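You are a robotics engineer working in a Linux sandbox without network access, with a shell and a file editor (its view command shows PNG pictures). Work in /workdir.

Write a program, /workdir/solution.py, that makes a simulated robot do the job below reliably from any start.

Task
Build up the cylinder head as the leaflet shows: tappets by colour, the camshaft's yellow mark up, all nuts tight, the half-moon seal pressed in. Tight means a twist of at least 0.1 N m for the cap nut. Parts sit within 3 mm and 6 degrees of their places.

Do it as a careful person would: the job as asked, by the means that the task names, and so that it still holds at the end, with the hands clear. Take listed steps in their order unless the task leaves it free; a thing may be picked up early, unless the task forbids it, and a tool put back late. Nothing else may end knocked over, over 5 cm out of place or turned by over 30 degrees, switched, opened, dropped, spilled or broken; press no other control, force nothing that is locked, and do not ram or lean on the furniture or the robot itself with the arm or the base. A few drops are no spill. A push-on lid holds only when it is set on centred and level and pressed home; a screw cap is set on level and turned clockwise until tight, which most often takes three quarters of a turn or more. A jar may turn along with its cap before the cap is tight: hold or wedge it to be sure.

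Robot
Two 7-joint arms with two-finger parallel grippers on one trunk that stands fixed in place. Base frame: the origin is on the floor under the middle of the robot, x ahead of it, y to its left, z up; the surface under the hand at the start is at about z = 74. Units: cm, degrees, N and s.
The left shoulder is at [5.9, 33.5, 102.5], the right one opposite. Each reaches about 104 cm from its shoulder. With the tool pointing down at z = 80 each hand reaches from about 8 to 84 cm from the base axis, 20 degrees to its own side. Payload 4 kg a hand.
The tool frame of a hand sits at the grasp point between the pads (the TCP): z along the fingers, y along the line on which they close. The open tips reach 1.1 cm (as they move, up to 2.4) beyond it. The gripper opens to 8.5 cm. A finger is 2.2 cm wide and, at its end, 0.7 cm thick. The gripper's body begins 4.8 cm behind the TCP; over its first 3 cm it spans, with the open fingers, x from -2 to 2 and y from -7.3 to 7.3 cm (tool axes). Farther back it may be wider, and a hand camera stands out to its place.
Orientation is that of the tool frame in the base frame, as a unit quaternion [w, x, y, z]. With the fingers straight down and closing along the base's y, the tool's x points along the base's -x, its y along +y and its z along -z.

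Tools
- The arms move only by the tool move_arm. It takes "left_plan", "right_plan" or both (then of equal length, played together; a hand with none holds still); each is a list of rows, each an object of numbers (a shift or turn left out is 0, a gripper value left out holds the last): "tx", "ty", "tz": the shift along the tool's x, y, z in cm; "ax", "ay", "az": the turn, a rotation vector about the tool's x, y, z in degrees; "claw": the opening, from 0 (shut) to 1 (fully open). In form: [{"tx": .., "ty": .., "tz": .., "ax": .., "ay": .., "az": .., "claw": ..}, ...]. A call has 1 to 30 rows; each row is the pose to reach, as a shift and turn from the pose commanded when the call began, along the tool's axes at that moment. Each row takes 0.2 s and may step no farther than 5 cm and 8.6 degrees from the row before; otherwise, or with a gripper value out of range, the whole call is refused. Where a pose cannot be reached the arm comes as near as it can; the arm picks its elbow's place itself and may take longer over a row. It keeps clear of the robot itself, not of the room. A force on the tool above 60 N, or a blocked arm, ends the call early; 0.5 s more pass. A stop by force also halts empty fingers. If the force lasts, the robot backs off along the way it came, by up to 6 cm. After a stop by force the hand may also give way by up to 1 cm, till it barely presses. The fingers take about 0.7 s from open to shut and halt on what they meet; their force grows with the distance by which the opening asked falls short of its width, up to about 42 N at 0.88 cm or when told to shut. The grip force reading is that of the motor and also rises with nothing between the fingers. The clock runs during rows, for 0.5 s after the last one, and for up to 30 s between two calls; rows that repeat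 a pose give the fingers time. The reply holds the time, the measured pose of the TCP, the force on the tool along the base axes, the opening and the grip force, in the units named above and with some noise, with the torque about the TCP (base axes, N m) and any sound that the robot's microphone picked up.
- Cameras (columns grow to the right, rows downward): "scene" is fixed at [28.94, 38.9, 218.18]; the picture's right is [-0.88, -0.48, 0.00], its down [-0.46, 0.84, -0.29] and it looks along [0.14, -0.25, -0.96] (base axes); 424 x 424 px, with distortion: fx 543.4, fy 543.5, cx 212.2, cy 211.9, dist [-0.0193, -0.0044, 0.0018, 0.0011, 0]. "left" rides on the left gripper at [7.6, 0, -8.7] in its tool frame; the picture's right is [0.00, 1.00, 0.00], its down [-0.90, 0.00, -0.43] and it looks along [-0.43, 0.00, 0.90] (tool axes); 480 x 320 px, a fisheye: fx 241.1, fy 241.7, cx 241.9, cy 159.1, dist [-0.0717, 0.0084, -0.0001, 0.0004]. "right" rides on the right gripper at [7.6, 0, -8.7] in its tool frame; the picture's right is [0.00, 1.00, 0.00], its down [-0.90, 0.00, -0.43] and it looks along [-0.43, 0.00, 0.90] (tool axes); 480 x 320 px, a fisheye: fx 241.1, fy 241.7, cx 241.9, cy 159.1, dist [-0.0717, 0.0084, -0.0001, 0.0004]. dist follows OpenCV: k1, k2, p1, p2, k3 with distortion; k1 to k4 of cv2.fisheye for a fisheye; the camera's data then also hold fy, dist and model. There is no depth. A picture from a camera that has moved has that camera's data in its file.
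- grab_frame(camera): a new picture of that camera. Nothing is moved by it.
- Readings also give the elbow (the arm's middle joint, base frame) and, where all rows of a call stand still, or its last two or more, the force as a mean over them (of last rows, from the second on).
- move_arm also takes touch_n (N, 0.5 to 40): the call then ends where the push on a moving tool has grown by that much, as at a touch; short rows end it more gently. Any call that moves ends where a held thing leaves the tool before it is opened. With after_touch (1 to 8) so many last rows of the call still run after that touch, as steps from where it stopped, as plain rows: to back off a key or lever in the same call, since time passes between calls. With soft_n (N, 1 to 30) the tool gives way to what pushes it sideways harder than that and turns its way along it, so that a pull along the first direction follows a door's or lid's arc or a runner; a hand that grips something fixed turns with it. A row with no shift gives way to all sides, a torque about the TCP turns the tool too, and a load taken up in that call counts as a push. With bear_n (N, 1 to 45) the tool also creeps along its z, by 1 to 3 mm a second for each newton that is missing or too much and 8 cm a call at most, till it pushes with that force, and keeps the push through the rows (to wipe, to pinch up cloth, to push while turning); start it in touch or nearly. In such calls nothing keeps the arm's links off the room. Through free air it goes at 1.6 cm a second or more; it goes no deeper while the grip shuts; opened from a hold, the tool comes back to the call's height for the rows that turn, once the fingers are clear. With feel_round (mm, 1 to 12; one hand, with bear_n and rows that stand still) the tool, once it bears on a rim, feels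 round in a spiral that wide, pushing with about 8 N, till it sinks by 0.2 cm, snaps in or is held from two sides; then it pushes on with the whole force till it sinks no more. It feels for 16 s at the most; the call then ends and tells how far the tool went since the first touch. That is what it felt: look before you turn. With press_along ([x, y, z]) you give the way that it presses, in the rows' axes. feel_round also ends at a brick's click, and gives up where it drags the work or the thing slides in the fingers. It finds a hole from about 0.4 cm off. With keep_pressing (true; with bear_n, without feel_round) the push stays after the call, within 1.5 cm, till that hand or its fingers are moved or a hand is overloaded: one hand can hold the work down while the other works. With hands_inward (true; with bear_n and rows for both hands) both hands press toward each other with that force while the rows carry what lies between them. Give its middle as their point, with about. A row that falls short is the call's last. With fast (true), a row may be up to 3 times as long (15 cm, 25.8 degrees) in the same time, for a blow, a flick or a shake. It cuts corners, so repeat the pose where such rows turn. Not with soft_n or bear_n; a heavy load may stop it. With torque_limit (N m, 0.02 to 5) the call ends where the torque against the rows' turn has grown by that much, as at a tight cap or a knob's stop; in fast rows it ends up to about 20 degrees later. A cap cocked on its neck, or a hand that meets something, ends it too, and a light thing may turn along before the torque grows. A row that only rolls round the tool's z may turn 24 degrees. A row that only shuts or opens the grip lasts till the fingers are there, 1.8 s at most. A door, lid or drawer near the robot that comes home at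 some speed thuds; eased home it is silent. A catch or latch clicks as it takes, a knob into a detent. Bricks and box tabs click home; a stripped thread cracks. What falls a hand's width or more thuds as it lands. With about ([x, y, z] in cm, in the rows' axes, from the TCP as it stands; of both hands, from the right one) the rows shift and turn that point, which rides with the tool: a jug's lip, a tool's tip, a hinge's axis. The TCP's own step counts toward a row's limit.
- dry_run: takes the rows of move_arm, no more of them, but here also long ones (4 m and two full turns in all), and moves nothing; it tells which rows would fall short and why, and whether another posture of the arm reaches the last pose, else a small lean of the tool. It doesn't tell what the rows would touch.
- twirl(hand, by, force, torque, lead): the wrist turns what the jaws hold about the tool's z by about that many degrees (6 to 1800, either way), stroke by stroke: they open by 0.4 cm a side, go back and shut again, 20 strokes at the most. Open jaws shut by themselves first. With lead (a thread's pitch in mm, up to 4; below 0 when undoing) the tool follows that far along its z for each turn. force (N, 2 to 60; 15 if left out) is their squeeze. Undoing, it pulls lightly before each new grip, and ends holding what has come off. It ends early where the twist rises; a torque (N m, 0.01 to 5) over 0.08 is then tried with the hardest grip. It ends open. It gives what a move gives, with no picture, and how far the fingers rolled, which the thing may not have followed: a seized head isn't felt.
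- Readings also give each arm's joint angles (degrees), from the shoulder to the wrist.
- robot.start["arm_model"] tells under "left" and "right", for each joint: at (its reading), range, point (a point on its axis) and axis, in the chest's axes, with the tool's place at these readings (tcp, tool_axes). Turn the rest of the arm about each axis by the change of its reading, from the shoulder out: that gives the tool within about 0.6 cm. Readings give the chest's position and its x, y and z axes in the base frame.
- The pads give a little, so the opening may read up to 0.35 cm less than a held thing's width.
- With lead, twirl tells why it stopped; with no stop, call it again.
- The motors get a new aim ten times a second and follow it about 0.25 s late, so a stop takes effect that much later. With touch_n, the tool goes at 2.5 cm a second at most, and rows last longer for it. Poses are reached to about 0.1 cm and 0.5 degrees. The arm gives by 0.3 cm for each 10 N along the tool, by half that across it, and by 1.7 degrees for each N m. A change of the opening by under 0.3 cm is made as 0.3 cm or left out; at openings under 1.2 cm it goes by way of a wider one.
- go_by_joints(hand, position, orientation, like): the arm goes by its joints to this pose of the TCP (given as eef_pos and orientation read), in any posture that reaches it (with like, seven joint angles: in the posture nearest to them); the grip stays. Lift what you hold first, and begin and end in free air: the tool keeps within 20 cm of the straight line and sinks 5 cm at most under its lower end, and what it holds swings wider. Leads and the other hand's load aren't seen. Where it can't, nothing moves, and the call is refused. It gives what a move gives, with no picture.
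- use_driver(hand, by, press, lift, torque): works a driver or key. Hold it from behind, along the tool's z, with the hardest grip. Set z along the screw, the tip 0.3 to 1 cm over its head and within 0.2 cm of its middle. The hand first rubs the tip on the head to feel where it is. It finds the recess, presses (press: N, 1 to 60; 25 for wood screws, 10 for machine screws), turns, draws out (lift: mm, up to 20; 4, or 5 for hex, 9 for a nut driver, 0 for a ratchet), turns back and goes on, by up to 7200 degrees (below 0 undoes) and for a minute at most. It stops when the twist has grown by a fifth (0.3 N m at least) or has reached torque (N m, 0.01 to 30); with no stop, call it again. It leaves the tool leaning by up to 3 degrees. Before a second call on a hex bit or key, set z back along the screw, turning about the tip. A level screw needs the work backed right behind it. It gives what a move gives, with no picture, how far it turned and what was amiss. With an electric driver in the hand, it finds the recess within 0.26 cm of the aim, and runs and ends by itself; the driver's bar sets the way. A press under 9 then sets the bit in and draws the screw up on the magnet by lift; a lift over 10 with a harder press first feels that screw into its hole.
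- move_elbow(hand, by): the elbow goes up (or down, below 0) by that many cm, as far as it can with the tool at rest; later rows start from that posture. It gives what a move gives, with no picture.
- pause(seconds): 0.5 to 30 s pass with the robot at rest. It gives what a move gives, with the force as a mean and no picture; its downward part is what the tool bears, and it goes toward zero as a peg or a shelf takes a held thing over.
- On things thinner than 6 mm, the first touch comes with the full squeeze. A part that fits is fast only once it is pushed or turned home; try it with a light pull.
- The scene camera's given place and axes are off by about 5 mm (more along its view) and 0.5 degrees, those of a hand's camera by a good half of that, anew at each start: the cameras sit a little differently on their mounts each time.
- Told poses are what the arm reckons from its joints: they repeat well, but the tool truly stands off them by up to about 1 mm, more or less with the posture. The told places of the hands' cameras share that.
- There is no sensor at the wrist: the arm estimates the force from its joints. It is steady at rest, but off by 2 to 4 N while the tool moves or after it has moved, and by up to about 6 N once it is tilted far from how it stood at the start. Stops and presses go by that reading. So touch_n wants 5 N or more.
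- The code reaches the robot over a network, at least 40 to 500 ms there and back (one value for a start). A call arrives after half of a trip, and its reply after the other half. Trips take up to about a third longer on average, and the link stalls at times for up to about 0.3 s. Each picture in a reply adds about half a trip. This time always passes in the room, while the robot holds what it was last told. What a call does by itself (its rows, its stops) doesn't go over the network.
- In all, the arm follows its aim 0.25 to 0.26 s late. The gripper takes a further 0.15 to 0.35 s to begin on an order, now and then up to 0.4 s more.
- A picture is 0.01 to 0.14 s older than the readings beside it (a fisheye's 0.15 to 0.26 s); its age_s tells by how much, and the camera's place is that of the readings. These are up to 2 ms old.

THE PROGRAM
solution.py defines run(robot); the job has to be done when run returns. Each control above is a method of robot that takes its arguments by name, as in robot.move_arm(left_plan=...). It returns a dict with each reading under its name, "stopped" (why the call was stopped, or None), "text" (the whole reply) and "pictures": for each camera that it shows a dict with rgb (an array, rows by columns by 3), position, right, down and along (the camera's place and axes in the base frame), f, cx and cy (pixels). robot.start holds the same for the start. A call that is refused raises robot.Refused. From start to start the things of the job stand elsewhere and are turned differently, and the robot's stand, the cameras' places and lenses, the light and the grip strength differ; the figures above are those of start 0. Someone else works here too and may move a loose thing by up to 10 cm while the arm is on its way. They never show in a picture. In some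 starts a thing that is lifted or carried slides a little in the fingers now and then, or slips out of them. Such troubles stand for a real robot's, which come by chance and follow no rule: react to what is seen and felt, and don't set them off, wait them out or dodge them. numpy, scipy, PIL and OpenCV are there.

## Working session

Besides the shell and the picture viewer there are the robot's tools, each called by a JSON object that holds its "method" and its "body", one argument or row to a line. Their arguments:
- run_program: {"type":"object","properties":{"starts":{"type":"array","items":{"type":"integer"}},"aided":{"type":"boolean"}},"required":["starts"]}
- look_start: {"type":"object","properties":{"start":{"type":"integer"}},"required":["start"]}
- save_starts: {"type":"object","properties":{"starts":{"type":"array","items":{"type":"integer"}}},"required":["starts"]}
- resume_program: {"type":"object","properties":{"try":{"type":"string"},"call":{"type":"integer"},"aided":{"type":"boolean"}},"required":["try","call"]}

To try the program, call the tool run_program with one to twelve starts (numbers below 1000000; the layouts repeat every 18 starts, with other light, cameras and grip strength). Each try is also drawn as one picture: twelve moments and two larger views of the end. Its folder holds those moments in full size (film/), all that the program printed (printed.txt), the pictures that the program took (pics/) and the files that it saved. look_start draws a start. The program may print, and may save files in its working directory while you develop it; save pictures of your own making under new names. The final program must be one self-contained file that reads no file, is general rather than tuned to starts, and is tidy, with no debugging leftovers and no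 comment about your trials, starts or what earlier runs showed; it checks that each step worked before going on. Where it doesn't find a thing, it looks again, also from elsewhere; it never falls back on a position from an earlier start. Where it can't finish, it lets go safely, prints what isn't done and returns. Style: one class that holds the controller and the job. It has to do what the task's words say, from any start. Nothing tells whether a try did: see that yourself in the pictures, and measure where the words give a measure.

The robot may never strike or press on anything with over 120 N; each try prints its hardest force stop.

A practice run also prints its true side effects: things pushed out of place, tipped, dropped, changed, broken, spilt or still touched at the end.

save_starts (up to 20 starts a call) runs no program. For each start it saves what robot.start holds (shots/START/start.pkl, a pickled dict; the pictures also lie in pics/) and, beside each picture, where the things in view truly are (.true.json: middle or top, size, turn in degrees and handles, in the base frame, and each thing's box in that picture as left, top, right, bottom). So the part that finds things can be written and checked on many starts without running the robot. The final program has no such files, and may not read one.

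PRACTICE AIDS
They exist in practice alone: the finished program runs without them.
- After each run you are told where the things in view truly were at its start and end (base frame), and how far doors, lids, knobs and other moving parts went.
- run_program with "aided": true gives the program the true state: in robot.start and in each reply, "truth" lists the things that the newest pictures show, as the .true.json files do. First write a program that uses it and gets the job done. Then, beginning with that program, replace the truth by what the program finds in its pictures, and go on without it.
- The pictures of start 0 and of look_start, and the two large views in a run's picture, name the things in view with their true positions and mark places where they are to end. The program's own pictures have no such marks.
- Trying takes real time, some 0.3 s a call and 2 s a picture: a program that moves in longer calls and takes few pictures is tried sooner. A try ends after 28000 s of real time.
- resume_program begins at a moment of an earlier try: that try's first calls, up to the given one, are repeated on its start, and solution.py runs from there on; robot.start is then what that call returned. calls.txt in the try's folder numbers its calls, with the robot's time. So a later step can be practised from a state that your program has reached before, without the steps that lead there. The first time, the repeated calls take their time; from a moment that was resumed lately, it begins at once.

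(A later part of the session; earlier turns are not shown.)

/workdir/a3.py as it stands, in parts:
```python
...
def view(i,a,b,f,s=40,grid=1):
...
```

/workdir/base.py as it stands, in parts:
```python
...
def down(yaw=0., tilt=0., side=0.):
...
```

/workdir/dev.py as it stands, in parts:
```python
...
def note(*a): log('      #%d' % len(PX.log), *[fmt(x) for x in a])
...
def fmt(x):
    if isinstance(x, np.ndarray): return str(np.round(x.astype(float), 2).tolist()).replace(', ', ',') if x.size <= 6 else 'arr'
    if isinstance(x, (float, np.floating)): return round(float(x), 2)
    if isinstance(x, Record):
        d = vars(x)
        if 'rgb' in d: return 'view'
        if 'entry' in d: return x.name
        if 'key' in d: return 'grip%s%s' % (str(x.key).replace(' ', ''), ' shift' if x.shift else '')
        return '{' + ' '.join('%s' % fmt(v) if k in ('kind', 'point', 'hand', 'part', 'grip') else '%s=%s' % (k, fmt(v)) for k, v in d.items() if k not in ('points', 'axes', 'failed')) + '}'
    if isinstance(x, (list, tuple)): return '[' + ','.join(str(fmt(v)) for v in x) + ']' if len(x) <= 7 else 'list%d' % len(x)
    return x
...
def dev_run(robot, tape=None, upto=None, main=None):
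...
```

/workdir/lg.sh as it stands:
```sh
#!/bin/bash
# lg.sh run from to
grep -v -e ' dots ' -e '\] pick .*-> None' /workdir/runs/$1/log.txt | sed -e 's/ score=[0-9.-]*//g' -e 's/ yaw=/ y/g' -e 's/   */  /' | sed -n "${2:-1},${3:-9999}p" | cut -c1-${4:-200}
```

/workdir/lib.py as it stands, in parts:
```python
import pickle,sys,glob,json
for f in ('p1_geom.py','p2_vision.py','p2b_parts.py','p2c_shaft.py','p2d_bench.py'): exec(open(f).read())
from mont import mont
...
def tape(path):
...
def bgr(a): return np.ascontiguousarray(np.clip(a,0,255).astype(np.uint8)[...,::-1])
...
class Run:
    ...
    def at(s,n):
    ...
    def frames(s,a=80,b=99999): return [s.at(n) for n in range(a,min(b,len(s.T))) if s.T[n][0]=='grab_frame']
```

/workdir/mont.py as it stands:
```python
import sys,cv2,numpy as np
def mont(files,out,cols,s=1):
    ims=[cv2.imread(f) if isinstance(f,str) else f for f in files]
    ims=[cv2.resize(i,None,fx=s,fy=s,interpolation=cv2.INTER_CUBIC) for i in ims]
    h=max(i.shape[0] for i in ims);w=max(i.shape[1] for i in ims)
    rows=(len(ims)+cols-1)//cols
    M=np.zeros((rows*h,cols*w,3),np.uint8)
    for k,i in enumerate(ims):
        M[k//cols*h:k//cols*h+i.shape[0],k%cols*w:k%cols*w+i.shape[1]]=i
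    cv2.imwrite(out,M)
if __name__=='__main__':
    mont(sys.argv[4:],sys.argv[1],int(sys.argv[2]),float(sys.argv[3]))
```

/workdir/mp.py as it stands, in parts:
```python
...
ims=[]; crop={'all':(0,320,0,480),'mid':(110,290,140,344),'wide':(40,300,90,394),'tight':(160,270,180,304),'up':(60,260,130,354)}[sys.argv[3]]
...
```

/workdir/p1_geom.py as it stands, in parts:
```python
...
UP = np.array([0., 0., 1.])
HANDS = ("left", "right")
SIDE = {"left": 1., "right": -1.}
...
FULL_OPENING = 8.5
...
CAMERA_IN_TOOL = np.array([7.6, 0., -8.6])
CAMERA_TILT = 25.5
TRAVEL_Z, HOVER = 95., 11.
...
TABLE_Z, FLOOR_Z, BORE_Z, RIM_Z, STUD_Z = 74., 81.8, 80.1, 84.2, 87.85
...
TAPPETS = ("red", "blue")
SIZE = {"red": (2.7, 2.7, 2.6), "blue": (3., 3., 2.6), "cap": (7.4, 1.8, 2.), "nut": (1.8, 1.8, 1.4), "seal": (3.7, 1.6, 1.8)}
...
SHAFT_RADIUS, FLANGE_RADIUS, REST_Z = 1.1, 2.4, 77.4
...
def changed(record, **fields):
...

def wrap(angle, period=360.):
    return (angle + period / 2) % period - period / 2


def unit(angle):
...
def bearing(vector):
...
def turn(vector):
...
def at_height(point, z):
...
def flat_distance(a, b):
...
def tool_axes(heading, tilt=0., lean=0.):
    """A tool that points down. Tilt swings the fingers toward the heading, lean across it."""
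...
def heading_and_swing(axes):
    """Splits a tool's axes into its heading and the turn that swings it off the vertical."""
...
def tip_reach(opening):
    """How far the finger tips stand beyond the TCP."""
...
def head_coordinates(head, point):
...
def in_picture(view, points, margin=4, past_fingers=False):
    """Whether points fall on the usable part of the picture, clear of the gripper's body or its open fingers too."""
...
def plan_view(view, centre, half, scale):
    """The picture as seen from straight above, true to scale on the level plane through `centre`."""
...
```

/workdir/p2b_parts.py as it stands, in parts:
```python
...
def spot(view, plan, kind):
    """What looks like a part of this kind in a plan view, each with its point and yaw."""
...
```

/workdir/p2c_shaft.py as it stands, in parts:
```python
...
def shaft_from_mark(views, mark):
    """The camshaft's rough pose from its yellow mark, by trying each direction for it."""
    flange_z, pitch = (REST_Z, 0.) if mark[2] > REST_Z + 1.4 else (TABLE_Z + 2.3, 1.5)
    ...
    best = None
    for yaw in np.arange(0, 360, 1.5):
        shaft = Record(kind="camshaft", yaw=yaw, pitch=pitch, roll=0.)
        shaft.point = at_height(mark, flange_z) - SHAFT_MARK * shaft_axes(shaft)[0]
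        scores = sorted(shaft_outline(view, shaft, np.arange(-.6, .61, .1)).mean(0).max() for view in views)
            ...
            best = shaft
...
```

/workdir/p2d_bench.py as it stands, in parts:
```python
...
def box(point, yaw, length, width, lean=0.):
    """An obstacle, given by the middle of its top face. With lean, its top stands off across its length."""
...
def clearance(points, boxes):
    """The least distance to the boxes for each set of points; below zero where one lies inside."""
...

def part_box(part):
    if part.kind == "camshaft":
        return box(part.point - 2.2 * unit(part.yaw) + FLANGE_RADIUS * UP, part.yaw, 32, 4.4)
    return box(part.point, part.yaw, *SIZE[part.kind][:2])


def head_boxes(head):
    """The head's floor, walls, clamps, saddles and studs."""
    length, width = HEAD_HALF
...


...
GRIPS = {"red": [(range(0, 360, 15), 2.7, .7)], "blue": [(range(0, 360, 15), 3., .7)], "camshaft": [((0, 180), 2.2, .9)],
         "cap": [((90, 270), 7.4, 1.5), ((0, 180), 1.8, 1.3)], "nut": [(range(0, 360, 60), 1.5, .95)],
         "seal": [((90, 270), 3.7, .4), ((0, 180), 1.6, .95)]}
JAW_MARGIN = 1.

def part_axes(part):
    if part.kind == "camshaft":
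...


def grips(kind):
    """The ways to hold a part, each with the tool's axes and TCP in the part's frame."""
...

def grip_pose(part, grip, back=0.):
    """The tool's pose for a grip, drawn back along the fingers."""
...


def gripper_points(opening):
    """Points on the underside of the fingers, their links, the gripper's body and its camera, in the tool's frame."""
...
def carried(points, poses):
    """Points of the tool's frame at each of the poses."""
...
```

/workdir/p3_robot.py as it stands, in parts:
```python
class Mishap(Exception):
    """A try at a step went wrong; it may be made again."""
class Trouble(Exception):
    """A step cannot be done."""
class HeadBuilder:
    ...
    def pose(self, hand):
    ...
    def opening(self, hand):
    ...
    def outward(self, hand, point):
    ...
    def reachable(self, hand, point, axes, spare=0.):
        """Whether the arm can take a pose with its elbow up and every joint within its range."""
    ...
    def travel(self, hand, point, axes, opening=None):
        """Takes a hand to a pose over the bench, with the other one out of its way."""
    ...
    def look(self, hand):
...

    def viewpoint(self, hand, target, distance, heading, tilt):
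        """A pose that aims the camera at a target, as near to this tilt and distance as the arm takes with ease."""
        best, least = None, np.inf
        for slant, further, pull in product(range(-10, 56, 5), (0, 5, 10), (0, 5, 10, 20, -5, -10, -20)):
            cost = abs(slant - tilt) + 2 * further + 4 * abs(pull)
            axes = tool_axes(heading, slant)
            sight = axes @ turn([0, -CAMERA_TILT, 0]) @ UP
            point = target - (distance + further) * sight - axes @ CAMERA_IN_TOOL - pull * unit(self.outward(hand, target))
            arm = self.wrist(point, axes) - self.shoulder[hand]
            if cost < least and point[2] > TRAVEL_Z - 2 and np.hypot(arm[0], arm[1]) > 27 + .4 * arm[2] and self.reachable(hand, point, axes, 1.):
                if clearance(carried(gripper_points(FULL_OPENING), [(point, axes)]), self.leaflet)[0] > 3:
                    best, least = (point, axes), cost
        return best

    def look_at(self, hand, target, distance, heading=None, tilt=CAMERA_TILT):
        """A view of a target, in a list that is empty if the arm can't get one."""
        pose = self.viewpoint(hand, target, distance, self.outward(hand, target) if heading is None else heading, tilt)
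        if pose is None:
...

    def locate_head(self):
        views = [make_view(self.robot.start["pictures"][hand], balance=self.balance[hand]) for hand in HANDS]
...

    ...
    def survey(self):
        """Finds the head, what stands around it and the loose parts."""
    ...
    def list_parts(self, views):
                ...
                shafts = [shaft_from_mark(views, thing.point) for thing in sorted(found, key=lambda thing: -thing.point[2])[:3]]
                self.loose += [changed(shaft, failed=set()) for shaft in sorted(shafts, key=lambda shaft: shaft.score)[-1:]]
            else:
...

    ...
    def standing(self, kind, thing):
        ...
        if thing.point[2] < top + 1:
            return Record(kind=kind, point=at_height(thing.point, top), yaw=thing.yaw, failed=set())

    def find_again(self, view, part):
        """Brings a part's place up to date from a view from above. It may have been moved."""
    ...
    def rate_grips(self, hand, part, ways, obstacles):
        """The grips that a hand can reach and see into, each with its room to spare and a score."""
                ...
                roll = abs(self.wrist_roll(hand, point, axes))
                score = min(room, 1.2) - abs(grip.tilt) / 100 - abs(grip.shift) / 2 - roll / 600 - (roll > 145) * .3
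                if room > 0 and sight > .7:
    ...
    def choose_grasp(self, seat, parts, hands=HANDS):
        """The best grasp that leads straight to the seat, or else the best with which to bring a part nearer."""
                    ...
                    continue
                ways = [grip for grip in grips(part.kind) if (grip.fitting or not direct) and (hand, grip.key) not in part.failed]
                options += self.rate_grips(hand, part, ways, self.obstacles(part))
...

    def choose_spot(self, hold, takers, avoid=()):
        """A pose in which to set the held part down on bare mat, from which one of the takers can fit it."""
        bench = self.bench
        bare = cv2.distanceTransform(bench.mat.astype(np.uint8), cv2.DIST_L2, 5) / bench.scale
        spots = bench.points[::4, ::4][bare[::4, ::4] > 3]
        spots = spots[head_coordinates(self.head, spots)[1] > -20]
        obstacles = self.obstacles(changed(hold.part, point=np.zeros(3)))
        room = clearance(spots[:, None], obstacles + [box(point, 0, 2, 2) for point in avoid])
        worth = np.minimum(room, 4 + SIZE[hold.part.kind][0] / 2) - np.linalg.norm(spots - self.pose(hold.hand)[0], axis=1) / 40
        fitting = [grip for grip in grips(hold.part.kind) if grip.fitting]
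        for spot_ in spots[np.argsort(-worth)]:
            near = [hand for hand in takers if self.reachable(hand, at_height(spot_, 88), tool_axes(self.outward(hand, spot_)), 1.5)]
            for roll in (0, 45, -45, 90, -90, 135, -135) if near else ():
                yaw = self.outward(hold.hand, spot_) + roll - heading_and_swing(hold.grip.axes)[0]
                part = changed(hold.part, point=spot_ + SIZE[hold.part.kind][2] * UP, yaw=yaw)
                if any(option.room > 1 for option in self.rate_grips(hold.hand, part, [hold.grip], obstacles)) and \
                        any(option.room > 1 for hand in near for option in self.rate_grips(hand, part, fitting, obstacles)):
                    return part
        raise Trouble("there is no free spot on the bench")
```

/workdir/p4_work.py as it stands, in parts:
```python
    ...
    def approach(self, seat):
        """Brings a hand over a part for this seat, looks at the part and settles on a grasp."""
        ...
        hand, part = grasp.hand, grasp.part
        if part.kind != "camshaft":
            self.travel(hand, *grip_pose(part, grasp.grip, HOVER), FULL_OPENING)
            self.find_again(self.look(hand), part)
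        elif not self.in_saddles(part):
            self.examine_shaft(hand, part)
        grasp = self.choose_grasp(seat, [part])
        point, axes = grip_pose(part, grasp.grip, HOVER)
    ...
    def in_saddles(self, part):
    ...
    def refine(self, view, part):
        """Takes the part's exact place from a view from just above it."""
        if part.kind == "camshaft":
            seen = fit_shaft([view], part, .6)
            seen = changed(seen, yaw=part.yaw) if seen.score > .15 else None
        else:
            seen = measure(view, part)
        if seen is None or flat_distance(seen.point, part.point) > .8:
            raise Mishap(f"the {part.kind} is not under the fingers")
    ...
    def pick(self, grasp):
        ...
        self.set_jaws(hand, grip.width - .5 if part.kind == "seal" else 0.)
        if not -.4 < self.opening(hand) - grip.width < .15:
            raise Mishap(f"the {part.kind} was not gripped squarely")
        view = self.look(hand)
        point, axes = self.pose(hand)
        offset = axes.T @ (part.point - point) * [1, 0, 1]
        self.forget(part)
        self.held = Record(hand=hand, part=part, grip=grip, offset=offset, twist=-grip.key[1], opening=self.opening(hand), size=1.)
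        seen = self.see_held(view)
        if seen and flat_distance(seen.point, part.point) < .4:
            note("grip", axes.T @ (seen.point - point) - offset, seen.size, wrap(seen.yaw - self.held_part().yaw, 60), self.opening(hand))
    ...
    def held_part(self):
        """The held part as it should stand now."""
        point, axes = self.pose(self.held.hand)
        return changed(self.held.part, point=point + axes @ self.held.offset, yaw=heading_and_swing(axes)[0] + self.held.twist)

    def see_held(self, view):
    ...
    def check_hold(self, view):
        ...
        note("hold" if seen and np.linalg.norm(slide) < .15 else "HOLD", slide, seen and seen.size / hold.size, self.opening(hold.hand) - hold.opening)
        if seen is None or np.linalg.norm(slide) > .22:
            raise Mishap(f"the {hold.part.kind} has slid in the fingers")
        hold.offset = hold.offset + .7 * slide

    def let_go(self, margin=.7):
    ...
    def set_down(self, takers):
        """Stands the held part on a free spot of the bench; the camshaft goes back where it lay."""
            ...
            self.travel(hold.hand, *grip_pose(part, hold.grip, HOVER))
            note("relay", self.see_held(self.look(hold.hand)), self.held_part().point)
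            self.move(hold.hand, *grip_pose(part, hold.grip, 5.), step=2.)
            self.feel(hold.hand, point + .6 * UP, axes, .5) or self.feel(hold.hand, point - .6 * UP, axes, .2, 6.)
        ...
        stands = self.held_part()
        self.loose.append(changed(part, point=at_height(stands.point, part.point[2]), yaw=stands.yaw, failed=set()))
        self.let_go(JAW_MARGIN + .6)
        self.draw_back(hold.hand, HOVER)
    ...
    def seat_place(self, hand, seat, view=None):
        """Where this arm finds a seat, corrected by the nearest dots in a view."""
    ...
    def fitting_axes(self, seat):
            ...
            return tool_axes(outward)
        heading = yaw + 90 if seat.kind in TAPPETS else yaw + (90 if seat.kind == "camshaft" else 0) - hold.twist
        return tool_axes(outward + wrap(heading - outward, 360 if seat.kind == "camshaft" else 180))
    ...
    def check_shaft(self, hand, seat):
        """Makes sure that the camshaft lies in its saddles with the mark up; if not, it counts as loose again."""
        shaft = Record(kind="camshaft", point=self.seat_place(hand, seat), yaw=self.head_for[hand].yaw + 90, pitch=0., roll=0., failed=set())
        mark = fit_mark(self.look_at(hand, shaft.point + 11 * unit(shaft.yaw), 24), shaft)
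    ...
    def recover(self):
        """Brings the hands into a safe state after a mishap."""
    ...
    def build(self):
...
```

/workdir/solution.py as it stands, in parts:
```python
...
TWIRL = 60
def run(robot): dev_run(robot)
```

View /workdir/v/m.png

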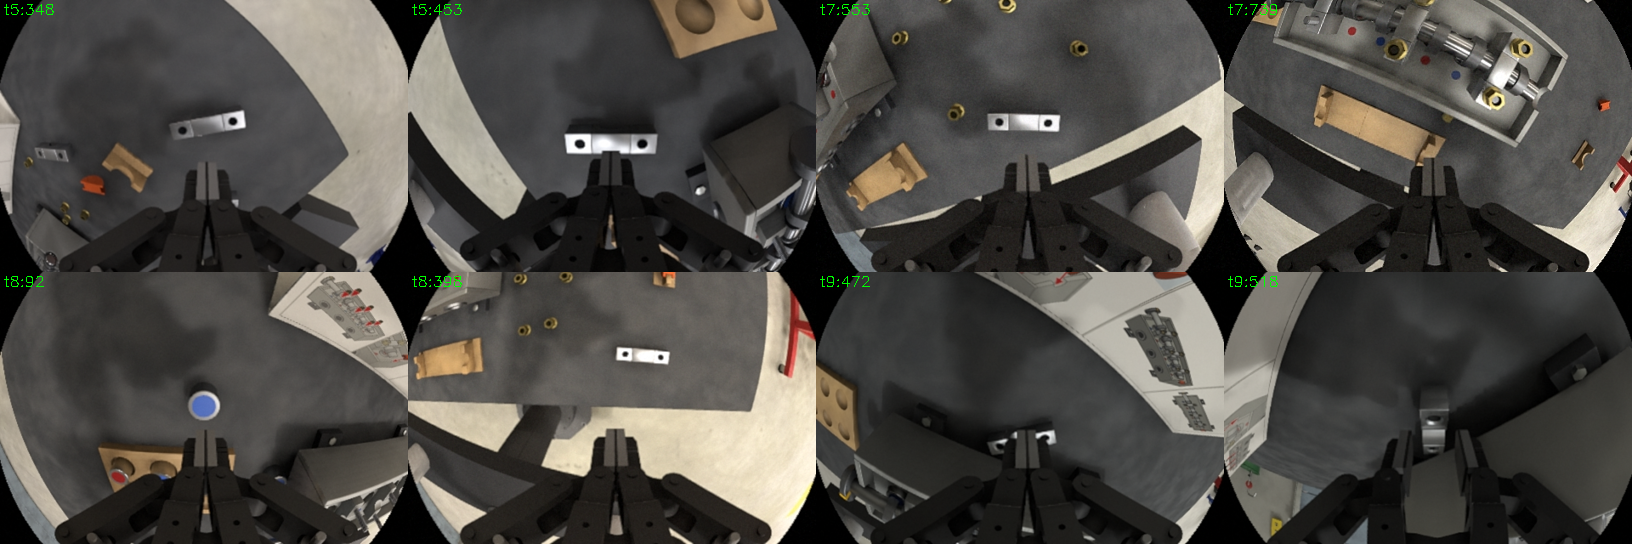

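```bash
cd /workdir && python3 mp.py 4 0.85 all 012s7:79 82 87 012s5:279 012s9:284 012s6:583 598 609; python3 tp.py 012_start5 276 283; python3 tp.py 012_start6 595 602 right;  python3 tp.py 012_start8 739 744 right; ./lg.sh 012_start7 3 8 250
```

```text
276 move_ l 13 [0.97, -2.02, 4.31] {'fast': True} t 426.8 [41.5, 4.27, 89.86] F [-0.3, -1.0, -0.5] T [0.06, 0.12, -0.12] op 8.48  
277 move_ l 4 [-0.09, 0.01, 6.47] {} t 428.8 [41.07, 4.54, 83.43] F [-0.1, -1.0, -0.6] T [0.16, -0.04, -0.17] op 3.25  
278 pause l 0  {'seconds': 0.6} t 430.2 [41.07, 4.54, 83.44] F [-0.1, -1.1, -0.7] T [0.17, -0.04, -0.18] op 3.25  
279 grab
280 move_ l 1 [0.06, 0.0, 1.03] {} t 431.5 [40.99, 4.49, 82.37] F [1.0, -1.3, -0.2] T [0.21, 0.18, -0.14] op 3.25  
281 move_ l 9 [-0.01, -0.0, 3.46] {'touch_n': 8.0} t 434.0 [40.72, 4.61, 78.89] F [1.3, -0.9, 0.4] T [0.06, 0.31, -0.11] op 3.25  
282 move_ l 1 [0.0, 0.0, 0.0] {} t 435.3 [40.82, 4.58, 79.05] F [2.7, -1.1, 0.6] T [0.0, 0.19, -0.14] op 2.87  
283 move_ l 1 [0.0, 0.0, 0.0] {} t 436.4 [40.81, 4.59, 78.92] F [1.1, -0.4, 0.0] T [-0.08, 0.24, -0.08] op 3.93  
595 grab
596 move_ r 5 [0.01, -0.24, 8.09] {} t 855.4 [60.8, -30.85, 80.56] F [1.1, 0.3, -0.1] T [0.01, 0.09, 0.04] op 4.68  
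597 pause r 0  {'seconds': 0.6} t 856.6 [60.8, -30.87, 80.46] F [1.9, -0.4, 0.0] T [0.13, 0.22, -0.04] op 4.68  
598 grab
599 move_ r 1 [0.04, 0.01, 0.96] {} t 857.7 [60.82, -30.8, 79.56] F [1.0, -1.0, -2.4] T [0.13, 0.16, 0.0] op 4.68  
600 move_ r 5 [-0.03, 0.05, 1.86] {'touch_n': 8.0} t 859.3 [60.85, -30.84, 77.7] F [-0.9, -0.8, -1.3] T [0.13, -0.07, 0.07] op 4.68  
601 move_ r 1 [0.0, 0.0, 0.0] {} t 860.7 [60.84, -30.85, 77.69] F [-1.1, -0.4, -1.4] T [0.05, -0.12, 0.11] op 3.2  
602 move_ r 1 [0.0, 0.0, 0.0] {} t 861.9 [60.84, -30.84, 77.69] F [-1.2, -0.4, -1.5] T [0.02, -0.12, 0.1] op 4.2  
739 pause r 0  {'seconds': 0.6} t 1123.3 [65.26, -32.9, 80.52] F [-0.9, -0.7, 1.1] T [-0.2, -0.08, 0.14] op 4.73  
740 grab
741 move_ r 2 [-0.1, -0.09, 1.02] {} t 1124.7 [65.12, -33.0, 79.44] F [-1.7, 0.1, 1.0] T [-0.19, -0.03, 0.0] op 4.73  
742 move_ r 5 [-0.0, 0.05, 1.74] {'touch_n': 8.0} t 1126.5 [65.16, -33.07, 77.7] F [-2.5, -0.9, -0.3] T [-0.03, -0.12, -0.08] op 4.73  
743 move_ r 1 [0.0, 0.0, 0.0] {} t 1127.8 [65.21, -33.05, 77.77] F [-2.2, -0.7, 0.1] T [-0.03, -0.16, -0.08] op 3.25  
744 move_ r 1 [0.0, 0.0, 0.0] {} t 1129.1 [65.2, -33.05, 77.77] F [-2.5, -0.9, -0.6] T [-0.04, -0.14, -0.08] op 4.23  
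parts {camshaft y93.0 pitch=0.0 roll=0.0 [31.62,12.45,77.4]} {red [42.95,41.71,77.4] y139.05} {red [55.32,54.23,76.6] y163.34} {red [32.02,50.54,76.6] y107.65} {seal [58.33,-27.9,75.8] y132.57} {nut [43.7,-21.97,75.4] y173.15} {nut [51.64,-22.66,75.4
[76-79 t105] approach [red tappet in bore 1] -> {left {red [32.12,50.59,76.6] y-150.55} grip(0,180,0) room=5.22 direct=True}
[80-82 t108] pick [{left {red [32.12,50.59,76.6] y-150.55} grip(0,180,0) room=5.22 direct=True}] RAISED Mishap('the red is not under the fingers')
[76-82 t108] fit [red tappet in bore 1] RAISED Mishap('the red is not under the fingers')
  #83 MISHAP red tappet in bore 1 the red is not under the fingers
[83-84 t111] recover [] -> None
```

View /workdir/v/m.png

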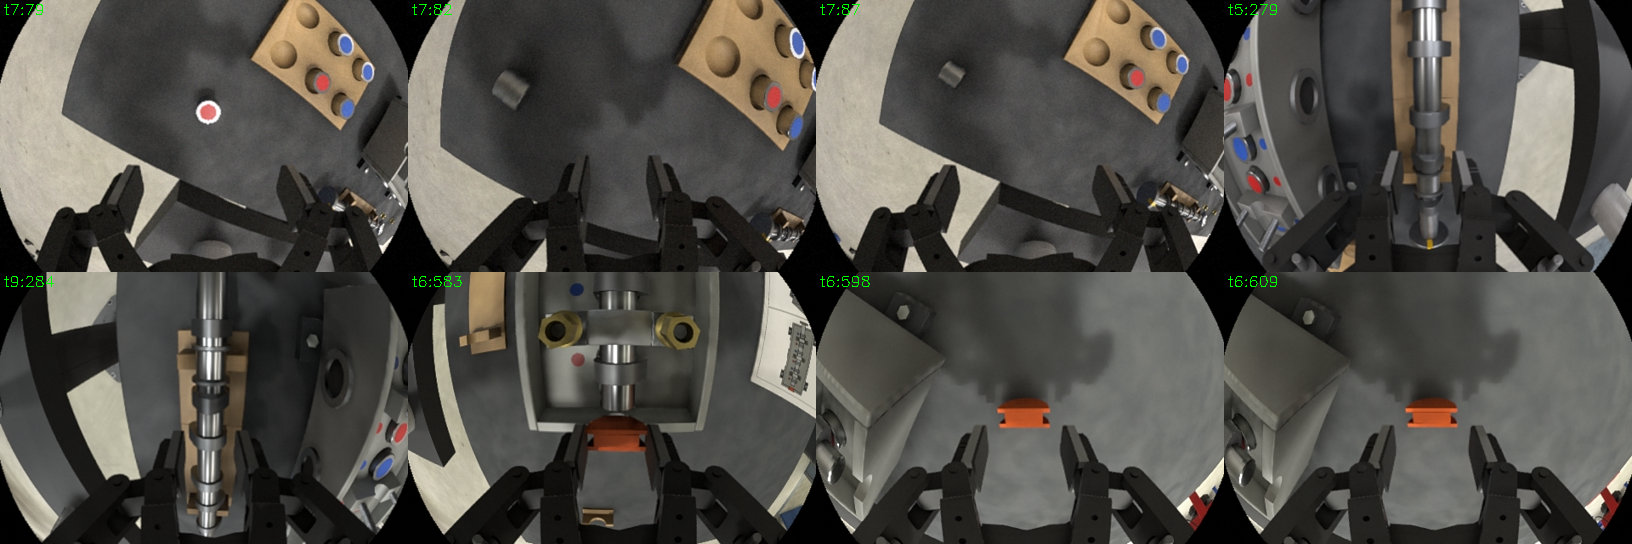

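```bash
cd /workdir && ./lg.sh 012_start6 1 999 170 | grep -B4 -A6 '#584 HOLD'; ./lg.sh 012_start8 1 999 170 | tail -22 | grep -v -e ' off ' ; grep -h examine_shaft runs/012_start{5,9}/log.txt | cut -c1-130; python3 mp.py 6 1.3 up 012s6:570 575 579 583 588 598 012s8:740 750 756 760 770 777
```

```text
[518-564 t809] fit [nut 6] -> None
[565-567 t813] approach [half-moon seal] -> {right {seal [43.13,-45.11,75.8] y86.27} grip(0,270,0) room=6.33 direct=True}
  #576 grip [0.01,-0.0,0.0] 1.0 -1.38 3.72
  #580 hold [-0.03,-0.0,-0.0] 1.0 0.0
  #584 HOLD None None 0.08
[565-583 t834] fit [half-moon seal] RAISED Mishap('the seal has slid in the fingers')
  #584 MISHAP half-moon seal the seal has slid in the fingers
[585-584 t837] choose_spot [{right {seal [43.15,-45.13,75.8] y88.01} grip(0,270,0) offset=[-0.03,-0.0,1.85] twist=-270 opening=3.72 size=1.0},[left,right],[]] -> {seal [6
  #588 relay {[61.02,-31.02,86.92] y-224.25 size=1.0} [60.99,-31.05,86.92]
[584-592 t850] recover [] -> None
[593-595 t853] approach [half-moon seal] -> {right {seal [60.82,-30.85,75.8] y132.58} grip(0,270,0) room=1.02 direct=True}
[712-714 t1082] approach [half-moon seal] -> {right {seal [62.19,-26.22,76.8] y-167.66} grip(1,180,0) room=1.1 direct=False}
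[724-723 t1094] choose_spot [{right {seal [62.14,-26.28,76.8] y-167.31} grip(1,180,0) offset=[-0.0,0.0,1.5] twist=-180 opening=1.56 size=1.0},[left,right],[]] -> {seal [6
  #727 relay None [64.9,-32.99,86.82]
[732-737 t1120] approach [half-moon seal] -> {right {seal [65.2,-32.89,75.8] y178.02} grip(0,270,0) room=4.03 direct=True}
[738-743 t1127] pick [{right {seal [65.17,-33.0,75.8] y185.6} grip(0,270,0) room=4.03 direct=True}] RAISED Mishap('the seal was not gripped squarely')
[712-743 t1127] fit [half-moon seal] RAISED Mishap('the seal was not gripped squarely')
  #744 MISHAP half-moon seal the seal was not gripped squarely
[744-745 t1131] recover [] -> None
[746-753 t1148] approach [half-moon seal] -> {right {seal [65.14,-32.89,75.8] y177.54} grip(0,270,0) room=4.0 direct=True}
  #762 grip [-0.0,0.0,-0.0] 1.0 1.4 3.72
  #766 hold [-0.01,-0.0,0.0] 1.0 0.0
  #770 hold [0.01,-0.0,0.0] 1.0 0.12
  #772 in [0.23,0.06,0.06] [2.1,2.2,6.4]
  #776 seated [0.31,-0.39,0.0] 1.08
  #779 seal touch [0.03,-0.04,0.72]
  #780 seal 20 [0.04,-0.01,0.7] [-7.0,-5.1,20.3] None
  #781 seal 30 [0.17,0.08,0.4] [0.5,1.1,7.2] None
  !! call 781 move_arm  | heard snap
  #782 seal 38 [0.23,0.12,-0.04] [-10.3,-6.6,38.9] snap
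  #784 seal touch [0.24,0.13,-0.04]
[746-784 t1194] fit [half-moon seal] -> None
real 1169.175973892212 sim 1197.9
[270-275 t423] examine_shaft [left,{camshaft yaw=76.41 pitch=0.0 roll=4.0 [40.64,4.58,77.4] score=0.42}] -> None
[285-290 t446] examine_shaft [left,{camshaft yaw=76.27 pitch=0.0 roll=3.0 [40.62,4.59,77.4] score=0.42}] -> None
[301-306 t471] examine_shaft [left,{camshaft yaw=76.55 pitch=0.0 roll=5.0 [40.61,4.56,77.4] score=0.42}] -> None
[273-279 t449] examine_shaft [right,{camshaft yaw=80.36 pitch=0.0 roll=4.5 [40.9,-7.24,77.4] score=0.37}] -> None
[290-296 t478] examine_shaft [right,{camshaft yaw=80.27 pitch=0.0 roll=3.5 [40.93,-7.22,77.4] score=0.37}] -> None
[307-313 t505] examine_shaft [right,{camshaft yaw=80.36 pitch=0.0 roll=3.5 [40.9,-7.24,77.4] score=0.37}] -> None
[323-328 t528] examine_shaft [right,{camshaft yaw=79.59 pitch=0.0 roll=-3.0 [41.01,-7.26,77.4] score=0.37}] -> None
[338-343 t552] examine_shaft [right,{camshaft yaw=80.27 pitch=0.0 roll=3.0 [40.93,-7.27,77.4] score=0.37}] -> None
[353-358 t576] examine_shaft [right,{camshaft yaw=80.27 pitch=0.0 roll=3.0 [40.92,-7.27,77.4] score=0.37}] -> None
```

View /workdir/v/m.png

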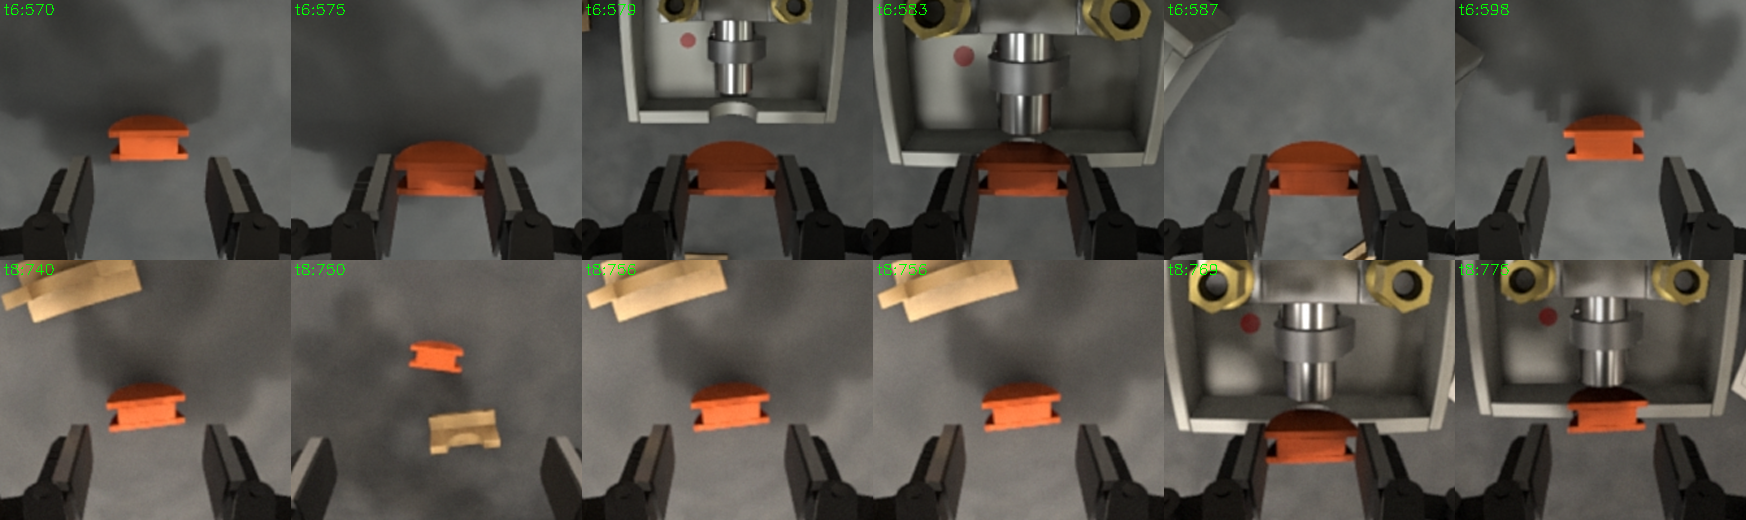

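```bash
cd /workdir
cat > /tmp/a.py <<'E'
exec(open('lib.py').read())
R=Run('012_start5'); ims=[]; p=np.array([27.6,-41.6,76.])
for f in R.frames(1,42):
    if in_picture(f.view,p):
        plan=plan_view(f.view, at_height(f.view.place, TABLE_Z + 2.2), 38, 7)
        print(f.n,f.view.place,in_picture(f.view,p,4,True),[s.point[:2] for s in spot(f.view,plan,'cap') if flat_distance(s.point,p)<3])
        ims.append(bgr(plan_view(f.view,p,6,20).rgb))
for r,n in (('012_start4',498),('012_start6',221)):
    f=Run(r).at(n); ims.append(cv2.resize(bgr(f.view.rgb[150:270,182:302]),None,fx=2,fy=2,interpolation=cv2.INTER_CUBIC))
R=Run('012_start9')
for n in (518,523,569,618):
    f=R.at(n); ims.append(cv2.resize(bgr(f.view.rgb[100:260,162:322]),None,fx=1.5,fy=1.5,interpolation=cv2.INTER_CUBIC))
mont(ims,'v/m.png',6,1)
E
python3 /tmp/a.py;  ./lg.sh 012_start9 1 999 150 | grep -A28 '#473 MISHAP' | grep -v -e '\] fit' -e recover -e MISHAP | cut -c1-140
```

```text
19 [ 51.83 -55.49 113.37] True [array([ 27.69, -41.57])]
22 [ 56.56 -26.67 111.86] False []
29 [ 61.94  -9.26 104.34] True []
40 [ 41.51  -1.45 104.35] True []
parts {seal [35.06,-57.13,75.8] y139.18} {cap [65.9,-16.23,76.0] y117.88} {nut [49.35,-41.92,75.4] y146.84} {nut [45.34,-42.76,75.4] y164.59
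[512-515 t818] approach [bearing cap 3] -> {right {cap [66.05,-16.43,76.0] y117.95} grip(1,180,-30) shift room=0.74 direct=False}
[516-518 t821] pick [{right {cap [66.05,-16.43,76.0] y117.95} grip(1,180,-30) shift room=0.74 direct=False}] RAISED Mishap('the cap is not u
[521-523 t829] approach [bearing cap 3] RAISED Mishap('the cap is no longer where it was seen')
parts {seal [35.07,-57.16,75.8] y137.25} {cap [65.89,-16.24,76.0] y118.17} {nut [45.32,-42.86,75.4] y158.32} {nut [50.94,-36.87,75.4] y116.5
[566-569 t904] approach [bearing cap 3] RAISED Mishap('the cap is no longer where it was seen')
parts {seal [35.06,-57.14,75.8] y137.9} {cap [65.88,-16.23,76.0] y118.85} {nut [50.95,-36.9,75.4] y114.19} {nut [45.33,-42.87,75.4] y163.25}
[612-615 t975] approach [bearing cap 3] -> {right {cap [65.99,-16.39,76.0] y117.91} grip(1,180,-30) shift room=0.68 direct=False}
[616-618 t979] pick [{right {cap [65.99,-16.39,76.0] y117.91} grip(1,180,-30) shift room=0.68 direct=False}] RAISED Mishap('the cap is not u
[621-624 t992] approach [nut 1] -> {right {nut [45.37,-42.8,75.4] y-1.16} grip(0,0,0) room=1.95 direct=True}
  #633 grip [0.01,-0.0,0.0] 1.0 0.0 1.29
  #637 hold [-0.01,-0.0,0.0] 1.0 0.0
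  #641 hold [-0.03,-0.0,0.0] 1.01 0.0
  #643 in [-0.02,0.03,-0.02] [-2.1,1.8,-0.8]
  .. call 643 twirl ['fingers rolled: 60.0', 'strokes: 1']
```

View /workdir/v/m.png

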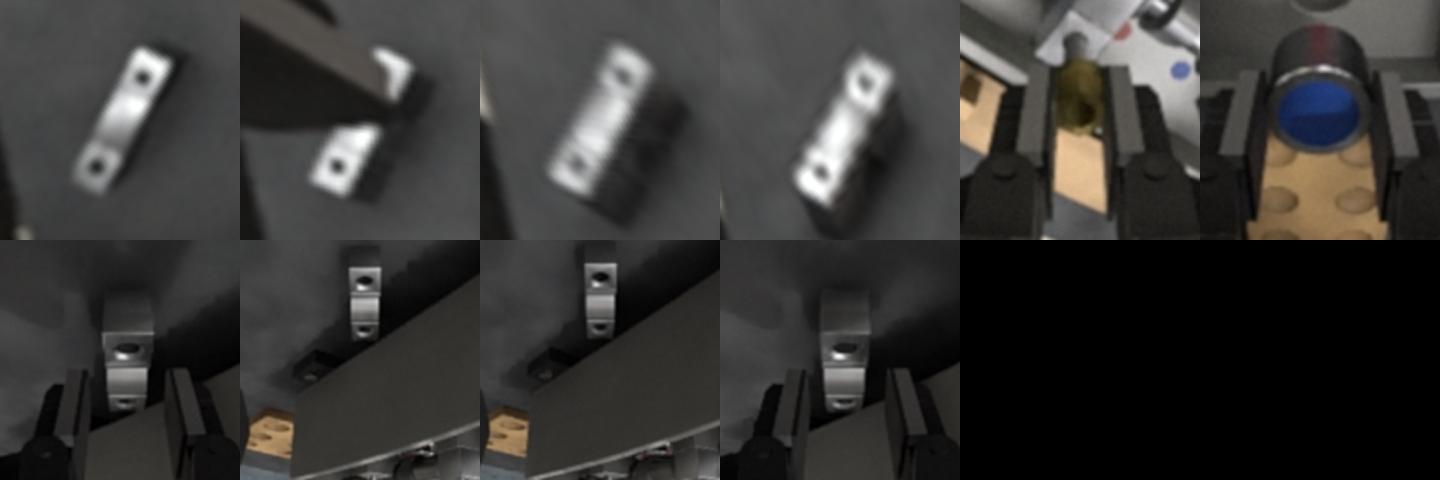

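```bash
cd /workdir && python3 - <<'E'
def edit(path):
    global s,P
    P=path; s=open(path).read()
def save(): open(P,'w').write(s)
def sub(a,b,new):
    global s
    i=s.index(a); j=s.index(b,i) if b else len(s); s=s[:i]+new+s[j:]
def rep(a,b):
    global s
    assert a in s,a
    s=s.replace(a,b)
edit('p1_geom.py')
rep('''def wrap(''','''def new_part(kind, point, yaw, roll=0., pitch=0.):
    """Roll is the turn about the part's length: a small part stands at 0, lies on its side at 90 and on its top at 180."""
    return Record(kind=kind, point=point, yaw=yaw, roll=roll, pitch=pitch, failed=set())


def part_axes(part):
    return turn(part.yaw * UP) @ turn([0, -part.pitch, 0]) @ turn([part.roll, 0, 0])


def is_fallen(part):
    return part.kind != "camshaft" and abs(part.roll) > 45


def middle_of(part):
    return part.point - SIZE[part.kind][2] / 2 * part_axes(part)[:, 2]


def resting(kind, place, yaw, roll=0.):
    """A small part that rests on a level surface at this place."""
    part = new_part(kind, np.zeros(3), yaw, roll)
    height = np.abs(part_axes(part)[2]) @ SIZE[kind]
    return changed(part, point=place + height / 2 * UP - middle_of(part))


def wrap(''')
save()
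edit('p2d_bench.py')
sub('def part_box','def head_boxes','''def part_box(part):
    if part.kind == "camshaft":
        return box(part.point - 2.2 * unit(part.yaw) + FLANGE_RADIUS * UP, part.yaw, 32, 4.4)
    length, width, height = np.abs(turn([part.roll, 0, 0])) @ SIZE[part.kind]
    return box(middle_of(part) + height / 2 * UP, part.yaw, length, width)


''')
rep('"seal": [((90, 270), 3.7, .4)','"seal": [((90, 270), 3.7, .65)')
sub('def part_axes','def grip_pose','''def grips(part):
    """The ways to hold a part, each with the tool's axes and TCP in the part's frame."""
    return list(righting_grips(part.kind, part.roll) if is_fallen(part) else upright_grips(part.kind))


def upright_grips(kind):
    slants = [(0, 0.)] if kind == "camshaft" else product((0, 10, -10, 20, -20, 30, -30), (0., .5, -.5))
    for (tilt, shift), (number, (headings, width, depth)) in product(slants, enumerate(GRIPS[kind])):
        fitting = number == 0 and tilt == 0 and shift == 0
        depth += .25 if kind in TAPPETS and not fitting else 0
        spare = .15 if kind in ("nut", "cap") else .4
        beyond = min(depth / 2, (depth / 2 + spare - 1.1 * np.sin(np.radians(abs(tilt)))) / np.cos(np.radians(tilt)))
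        for heading in headings:
            axes = tool_axes(heading, tilt)
            point = axes @ [shift, 0, beyond - tip_reach(width)] - depth / 2 * UP
            yield Record(axes=axes, point=point, width=width, heading=heading, fitting=fitting, release=0.,
                         cost=abs(tilt) / 100 + abs(shift) / 2, key=(number, heading, tilt))


def righting_grips(kind, roll):
    """Grips across a fallen part's length. `release` is the roll nearest to upright in which it can be set down."""
    length, width, height = SIZE[kind]
    depth, frame = .6 if kind == "seal" else height / 2, turn([roll, 0, 0])
    above_ground = depth if abs(roll) > 135 else width / 2
    for heading, tilt in product((90, 270), (0, 15, -15, 25, -25, 40, -40)):
        shift = .5 * np.sign(tilt)
        beyond = min(.7, (above_ground - .12 - .6 * np.sin(np.radians(abs(tilt)))) / np.cos(np.radians(tilt)))
        axes = frame.T @ tool_axes(heading, tilt)
        release = next(r for r in (0, 15, -15, 90, -90, 180) if (turn([r, 0, 0]) @ axes)[2, 2] < -np.cos(np.radians(51)))
        yield Record(axes=axes, point=axes @ [shift, 0, beyond - tip_reach(length)] - depth * UP, width=length, heading=heading,
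                     fitting=False, release=release, cost=abs(release) / 60 + abs(tilt) / 400, key=(roll, heading, tilt))


''')
save()
edit('p3_robot.py')
sub('    def viewpoint','    def look_at','''    def viewpoint(self, hand, target, distance, heading, tilt):
        """A pose that aims the camera at a target, as near to this tilt and distance as the arm takes with ease."""
        best, least = None, np.inf
        obstacles = self.leaflet + head_boxes(self.head) if self.bench else []
        lowest = TABLE_Z + HOVER if self.bench else TRAVEL_Z - 2
        for slant, further, pull in product(range(-10, 56, 5), (0, 5, 10), (0, 5, 10, 20, -5, -10, -20)):
            cost = abs(slant - tilt) + 2 * further + 4 * abs(pull)
            axes = tool_axes(heading, slant)
            sight = axes @ turn([0, -CAMERA_TILT, 0]) @ UP
            point = target - (distance + further) * sight - axes @ CAMERA_IN_TOOL - pull * unit(self.outward(hand, target))
            arm = self.wrist(point, axes) - self.shoulder[hand]
            if cost < least and point[2] > lowest and np.hypot(arm[0], arm[1]) > 27 + .4 * arm[2] and self.reachable(hand, point, axes, 1.):
                if clearance(carried(gripper_points(FULL_OPENING), [(point, axes)]), obstacles)[0] > 3:
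                    best, least = (point, axes), cost
        return best

''')
rep('''    def locate_head(self):''','''    def look_round(self, target, distance):
        """Slanting views of a place from all sides."""
        for hand in sorted(HANDS, key=lambda hand: -SIDE[hand] * target[1]):
            views = [view for roll, tilt in ((135, -10), (70, -10), (0, -10), (0, 55), (-70, -10), (-135, -10))
                     for view in self.look_at(hand, target, distance, self.outward(hand, target) + roll, tilt)]
            if len(views) >= 4:
                break
        return views

    def locate_head(self):''')
rep('''[changed(shaft, failed=set()) for shaft in sorted(shafts, key=lambda shaft: shaft.score)[-1:]]''','''sorted(shafts, key=lambda shaft: shaft.score)[-1:]''')
rep('''Record(kind=kind, point=at_height(thing.point, top), yaw=thing.yaw, failed=set())''','''new_part(kind, at_height(thing.point, top), thing.yaw)''')
rep('''- abs(grip.tilt) / 100 - abs(grip.shift) / 2 - roll''','''- grip.cost - roll''')
rep('''grips(part.kind) if''','''grips(part) if''')
sub('    def choose_spot',None,'''    def choose_spot(self, hold, takers, avoid=()):
        """A pose in which to set the held part down on bare mat, from which one of the takers can go on with it."""
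        bench, kind, roll = self.bench, hold.part.kind, hold.grip.release
        bare = cv2.distanceTransform(bench.mat.astype(np.uint8), cv2.DIST_L2, 5) / bench.scale
        spots = bench.points[::4, ::4][bare[::4, ::4] > 3]
        spots = spots[head_coordinates(self.head, spots)[1] > -20]
        obstacles = self.obstacles(changed(hold.part, point=np.zeros(3)))
        room = clearance(spots[:, None], obstacles + [box(point, 0, 2, 2) for point in avoid])
        worth = np.minimum(room, 4 + SIZE[kind][0] / 2) - np.linalg.norm(spots - self.pose(hold.hand)[0], axis=1) / 40
        heading = heading_and_swing(turn([roll, 0, 0]) @ hold.grip.axes)[0]
        onward = [grip for grip in grips(new_part(kind, None, 0., roll)) if grip.fitting or abs(grip.release) < abs(roll) - 45]
        for place in spots[np.argsort(-worth)]:
            near = [hand for hand in takers if self.reachable(hand, at_height(place, 88), tool_axes(self.outward(hand, place)), 1.5)]
            for wrist in (0, 45, -45, 90, -90, 135, -135) if near else ():
                part = resting(kind, place, self.outward(hold.hand, place) + wrist - heading, roll)
                settled = part if is_fallen(part) else resting(kind, place, part.yaw)
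                if any(option.room > 1 for option in self.rate_grips(hold.hand, part, [hold.grip], obstacles)) and \\
                        any(option.room > 1 for hand in near for option in self.rate_grips(hand, settled, onward, obstacles)):
                    return part
        raise Trouble("there is no free spot on the bench")
''')
save()
edit('p2c_shaft.py')
rep('''        shaft = Record(kind="camshaft", yaw=yaw, pitch=pitch, roll=0.)
''','''        shaft = new_part("camshaft", None, yaw, pitch=pitch)
''')
save()
edit('p4_work.py')
rep('''        if part.kind != "camshaft":
            self.travel(''','''        if part.kind != "camshaft" and not is_fallen(part):
            self.travel(''')
rep('''        elif not self.in_saddles(part):''','''        elif part.kind == "camshaft" and not self.in_saddles(part):''')
rep('''        if not self.in_saddles(part):
            self.refine(self.look(hand), part)
''','''        view = self.look(hand)
        if not self.in_saddles(part) and not is_fallen(part):
            self.refine(view, part)
''')
rep('''        if not -.4 < self.opening(hand) - grip.width < .15:
''','''        view = self.look(hand)
        if not -.4 - .3 * is_fallen(part) < self.opening(hand) - grip.width < .15:
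''')
rep('''squarely")
        view = self.look(hand)
''','''squarely")
''')
rep('''twist=-grip.key[1], ''','')
rep('''yaw=heading_and_swing(axes)[0] + self.held.twist)''','''yaw=bearing(axes @ self.held.grip.axes[0]))''')
rep('''        seen = self.see_held(view)
        if seen and''','''        seen = self.see_held(view) if grip.fitting else None
        if seen and''')
rep(''' - hold.twist''',''' + hold.grip.heading''')
rep('''        if seen is None or np.linalg.norm(slide) > .22:
            raise Mishap(f"the {hold.part.kind} has slid in the fingers")
        hold.offset = hold.offset + .7 * slide
''','''        if seen and np.linalg.norm(slide) > .22:
            raise Mishap(f"the {hold.part.kind} has slid in the fingers")
        if seen:
            hold.offset = hold.offset + .7 * slide
''')
rep('''            note("relay", self.see_held(self.look(hold.hand)), self.held_part().point)
''','')
rep('''        self.loose.append(changed(part, point=at_height(stands.point, part.point[2]), yaw=stands.yaw, failed=set()))
''','''        if part.kind == "camshaft":
            self.loose.append(part)
        else:
            place = at_height(middle_of(changed(stands, roll=part.roll)), TABLE_Z)
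            self.loose.append(resting(part.kind, place, stands.yaw, part.roll if is_fallen(part) else 0.))
''')
rep('''Record(kind="camshaft", point=self.seat_place(hand, seat), yaw=self.head_for[hand].yaw + 90, pitch=0., roll=0., failed=set())''','''new_part("camshaft", self.seat_place(hand, seat), self.head_for[hand].yaw + 90)''')
save()
edit('dev.py')
rep("' shift' if x.shift else '')","'>%d'%x.release if x.release else '')")
rep("if k not in ('points', 'axes', 'failed'))","if k not in ('points', 'axes', 'failed') and not (k in ('pitch', 'roll') and 'kind' in d and v == 0))")
save()
E
cat > build.sh <<'E'
#!/bin/bash
# build.sh TWIRL [tape upto]     (MAIN=file.py : dev experiment defining main(j))
cd /workdir
cat p1_geom.py p2_vision.py p2b_parts.py p2c_shaft.py p2d_bench.py $(ls p2e*.py 2>/dev/null) p3_robot.py p4_work.py dev.py $MAIN > solution.py
echo "TWIRL = ${1:-1200}" >> solution.py
M=None; [ -n "$MAIN" ] && M=main
if [ -n "$2" ]; then echo "def run(robot): dev_run(robot, pickle.load(open('/workdir/runs/$2/tape.pkl','rb')), $3, main=$M)" >> solution.py
else echo "def run(robot): dev_run(robot, main=$M)" >> solution.py; fi
python3 -c "import ast;ast.parse(open('solution.py').read())"
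E
cat > x_topple.py <<'E'
def topple(j, part, to):
    """dev: turns a part further from upright by 90 deg"""
    opts = []
    for hand in HANDS:
        ways = []
        for g in righting_grips(part.kind, part.roll):
            rel = [r for r in ((90, -90) if to == 90 else (180,)) if (turn([r, 0, 0]) @ g.axes)[2, 2] < -np.cos(np.radians(51))]
            if rel: ways.append(changed(g, release=rel[0], cost=0))
        for dy in ((0, 60, 120) if part.kind in ('red', 'blue', 'nut') and not part.roll else (0,)):
            opts += [changed(o, dy=dy) for o in j.rate_grips(hand, changed(part, yaw=part.yaw + dy), ways, j.obstacles(part))]
    o = max(opts, key=lambda o: o.score); part.yaw += o.dy; o.part = part
    j.travel(o.hand, *grip_pose(part, o.grip, HOVER), FULL_OPENING)
    j.refine = lambda *a: None
    j.pick(o); del j.refine
    j.set_down(HANDS)
    return j.loose[-1]
def main(j):
    j.survey()
    for kind in ('red', 'nut', 'cap', 'seal', 'blue'):
        try:
            seat = Record(kind=kind, u=0, v=0, name=kind)
            g = j.approach(seat); j.pick(g); j.set_down(HANDS); part = j.loose[-1]
            g = j.choose_grasp(seat, [part]); j.travel(g.hand, *grip_pose(part, g.grip, HOVER), FULL_OPENING); j.find_again(j.look(g.hand), part)
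            note('RING', part); j.look_round(middle_of(part), 22)
            for to in (90, 180)[:1 + (kind != 'blue')]:
                part = topple(j, part, to)
                note('RING', part); j.look_round(middle_of(part), 22)
        except (Mishap, ValueError, Trouble) as e:
            note('MISHAP', kind, e); j.recover()
E
MAIN=x_topple.py ./build.sh 60
```

```text
(no output)
```

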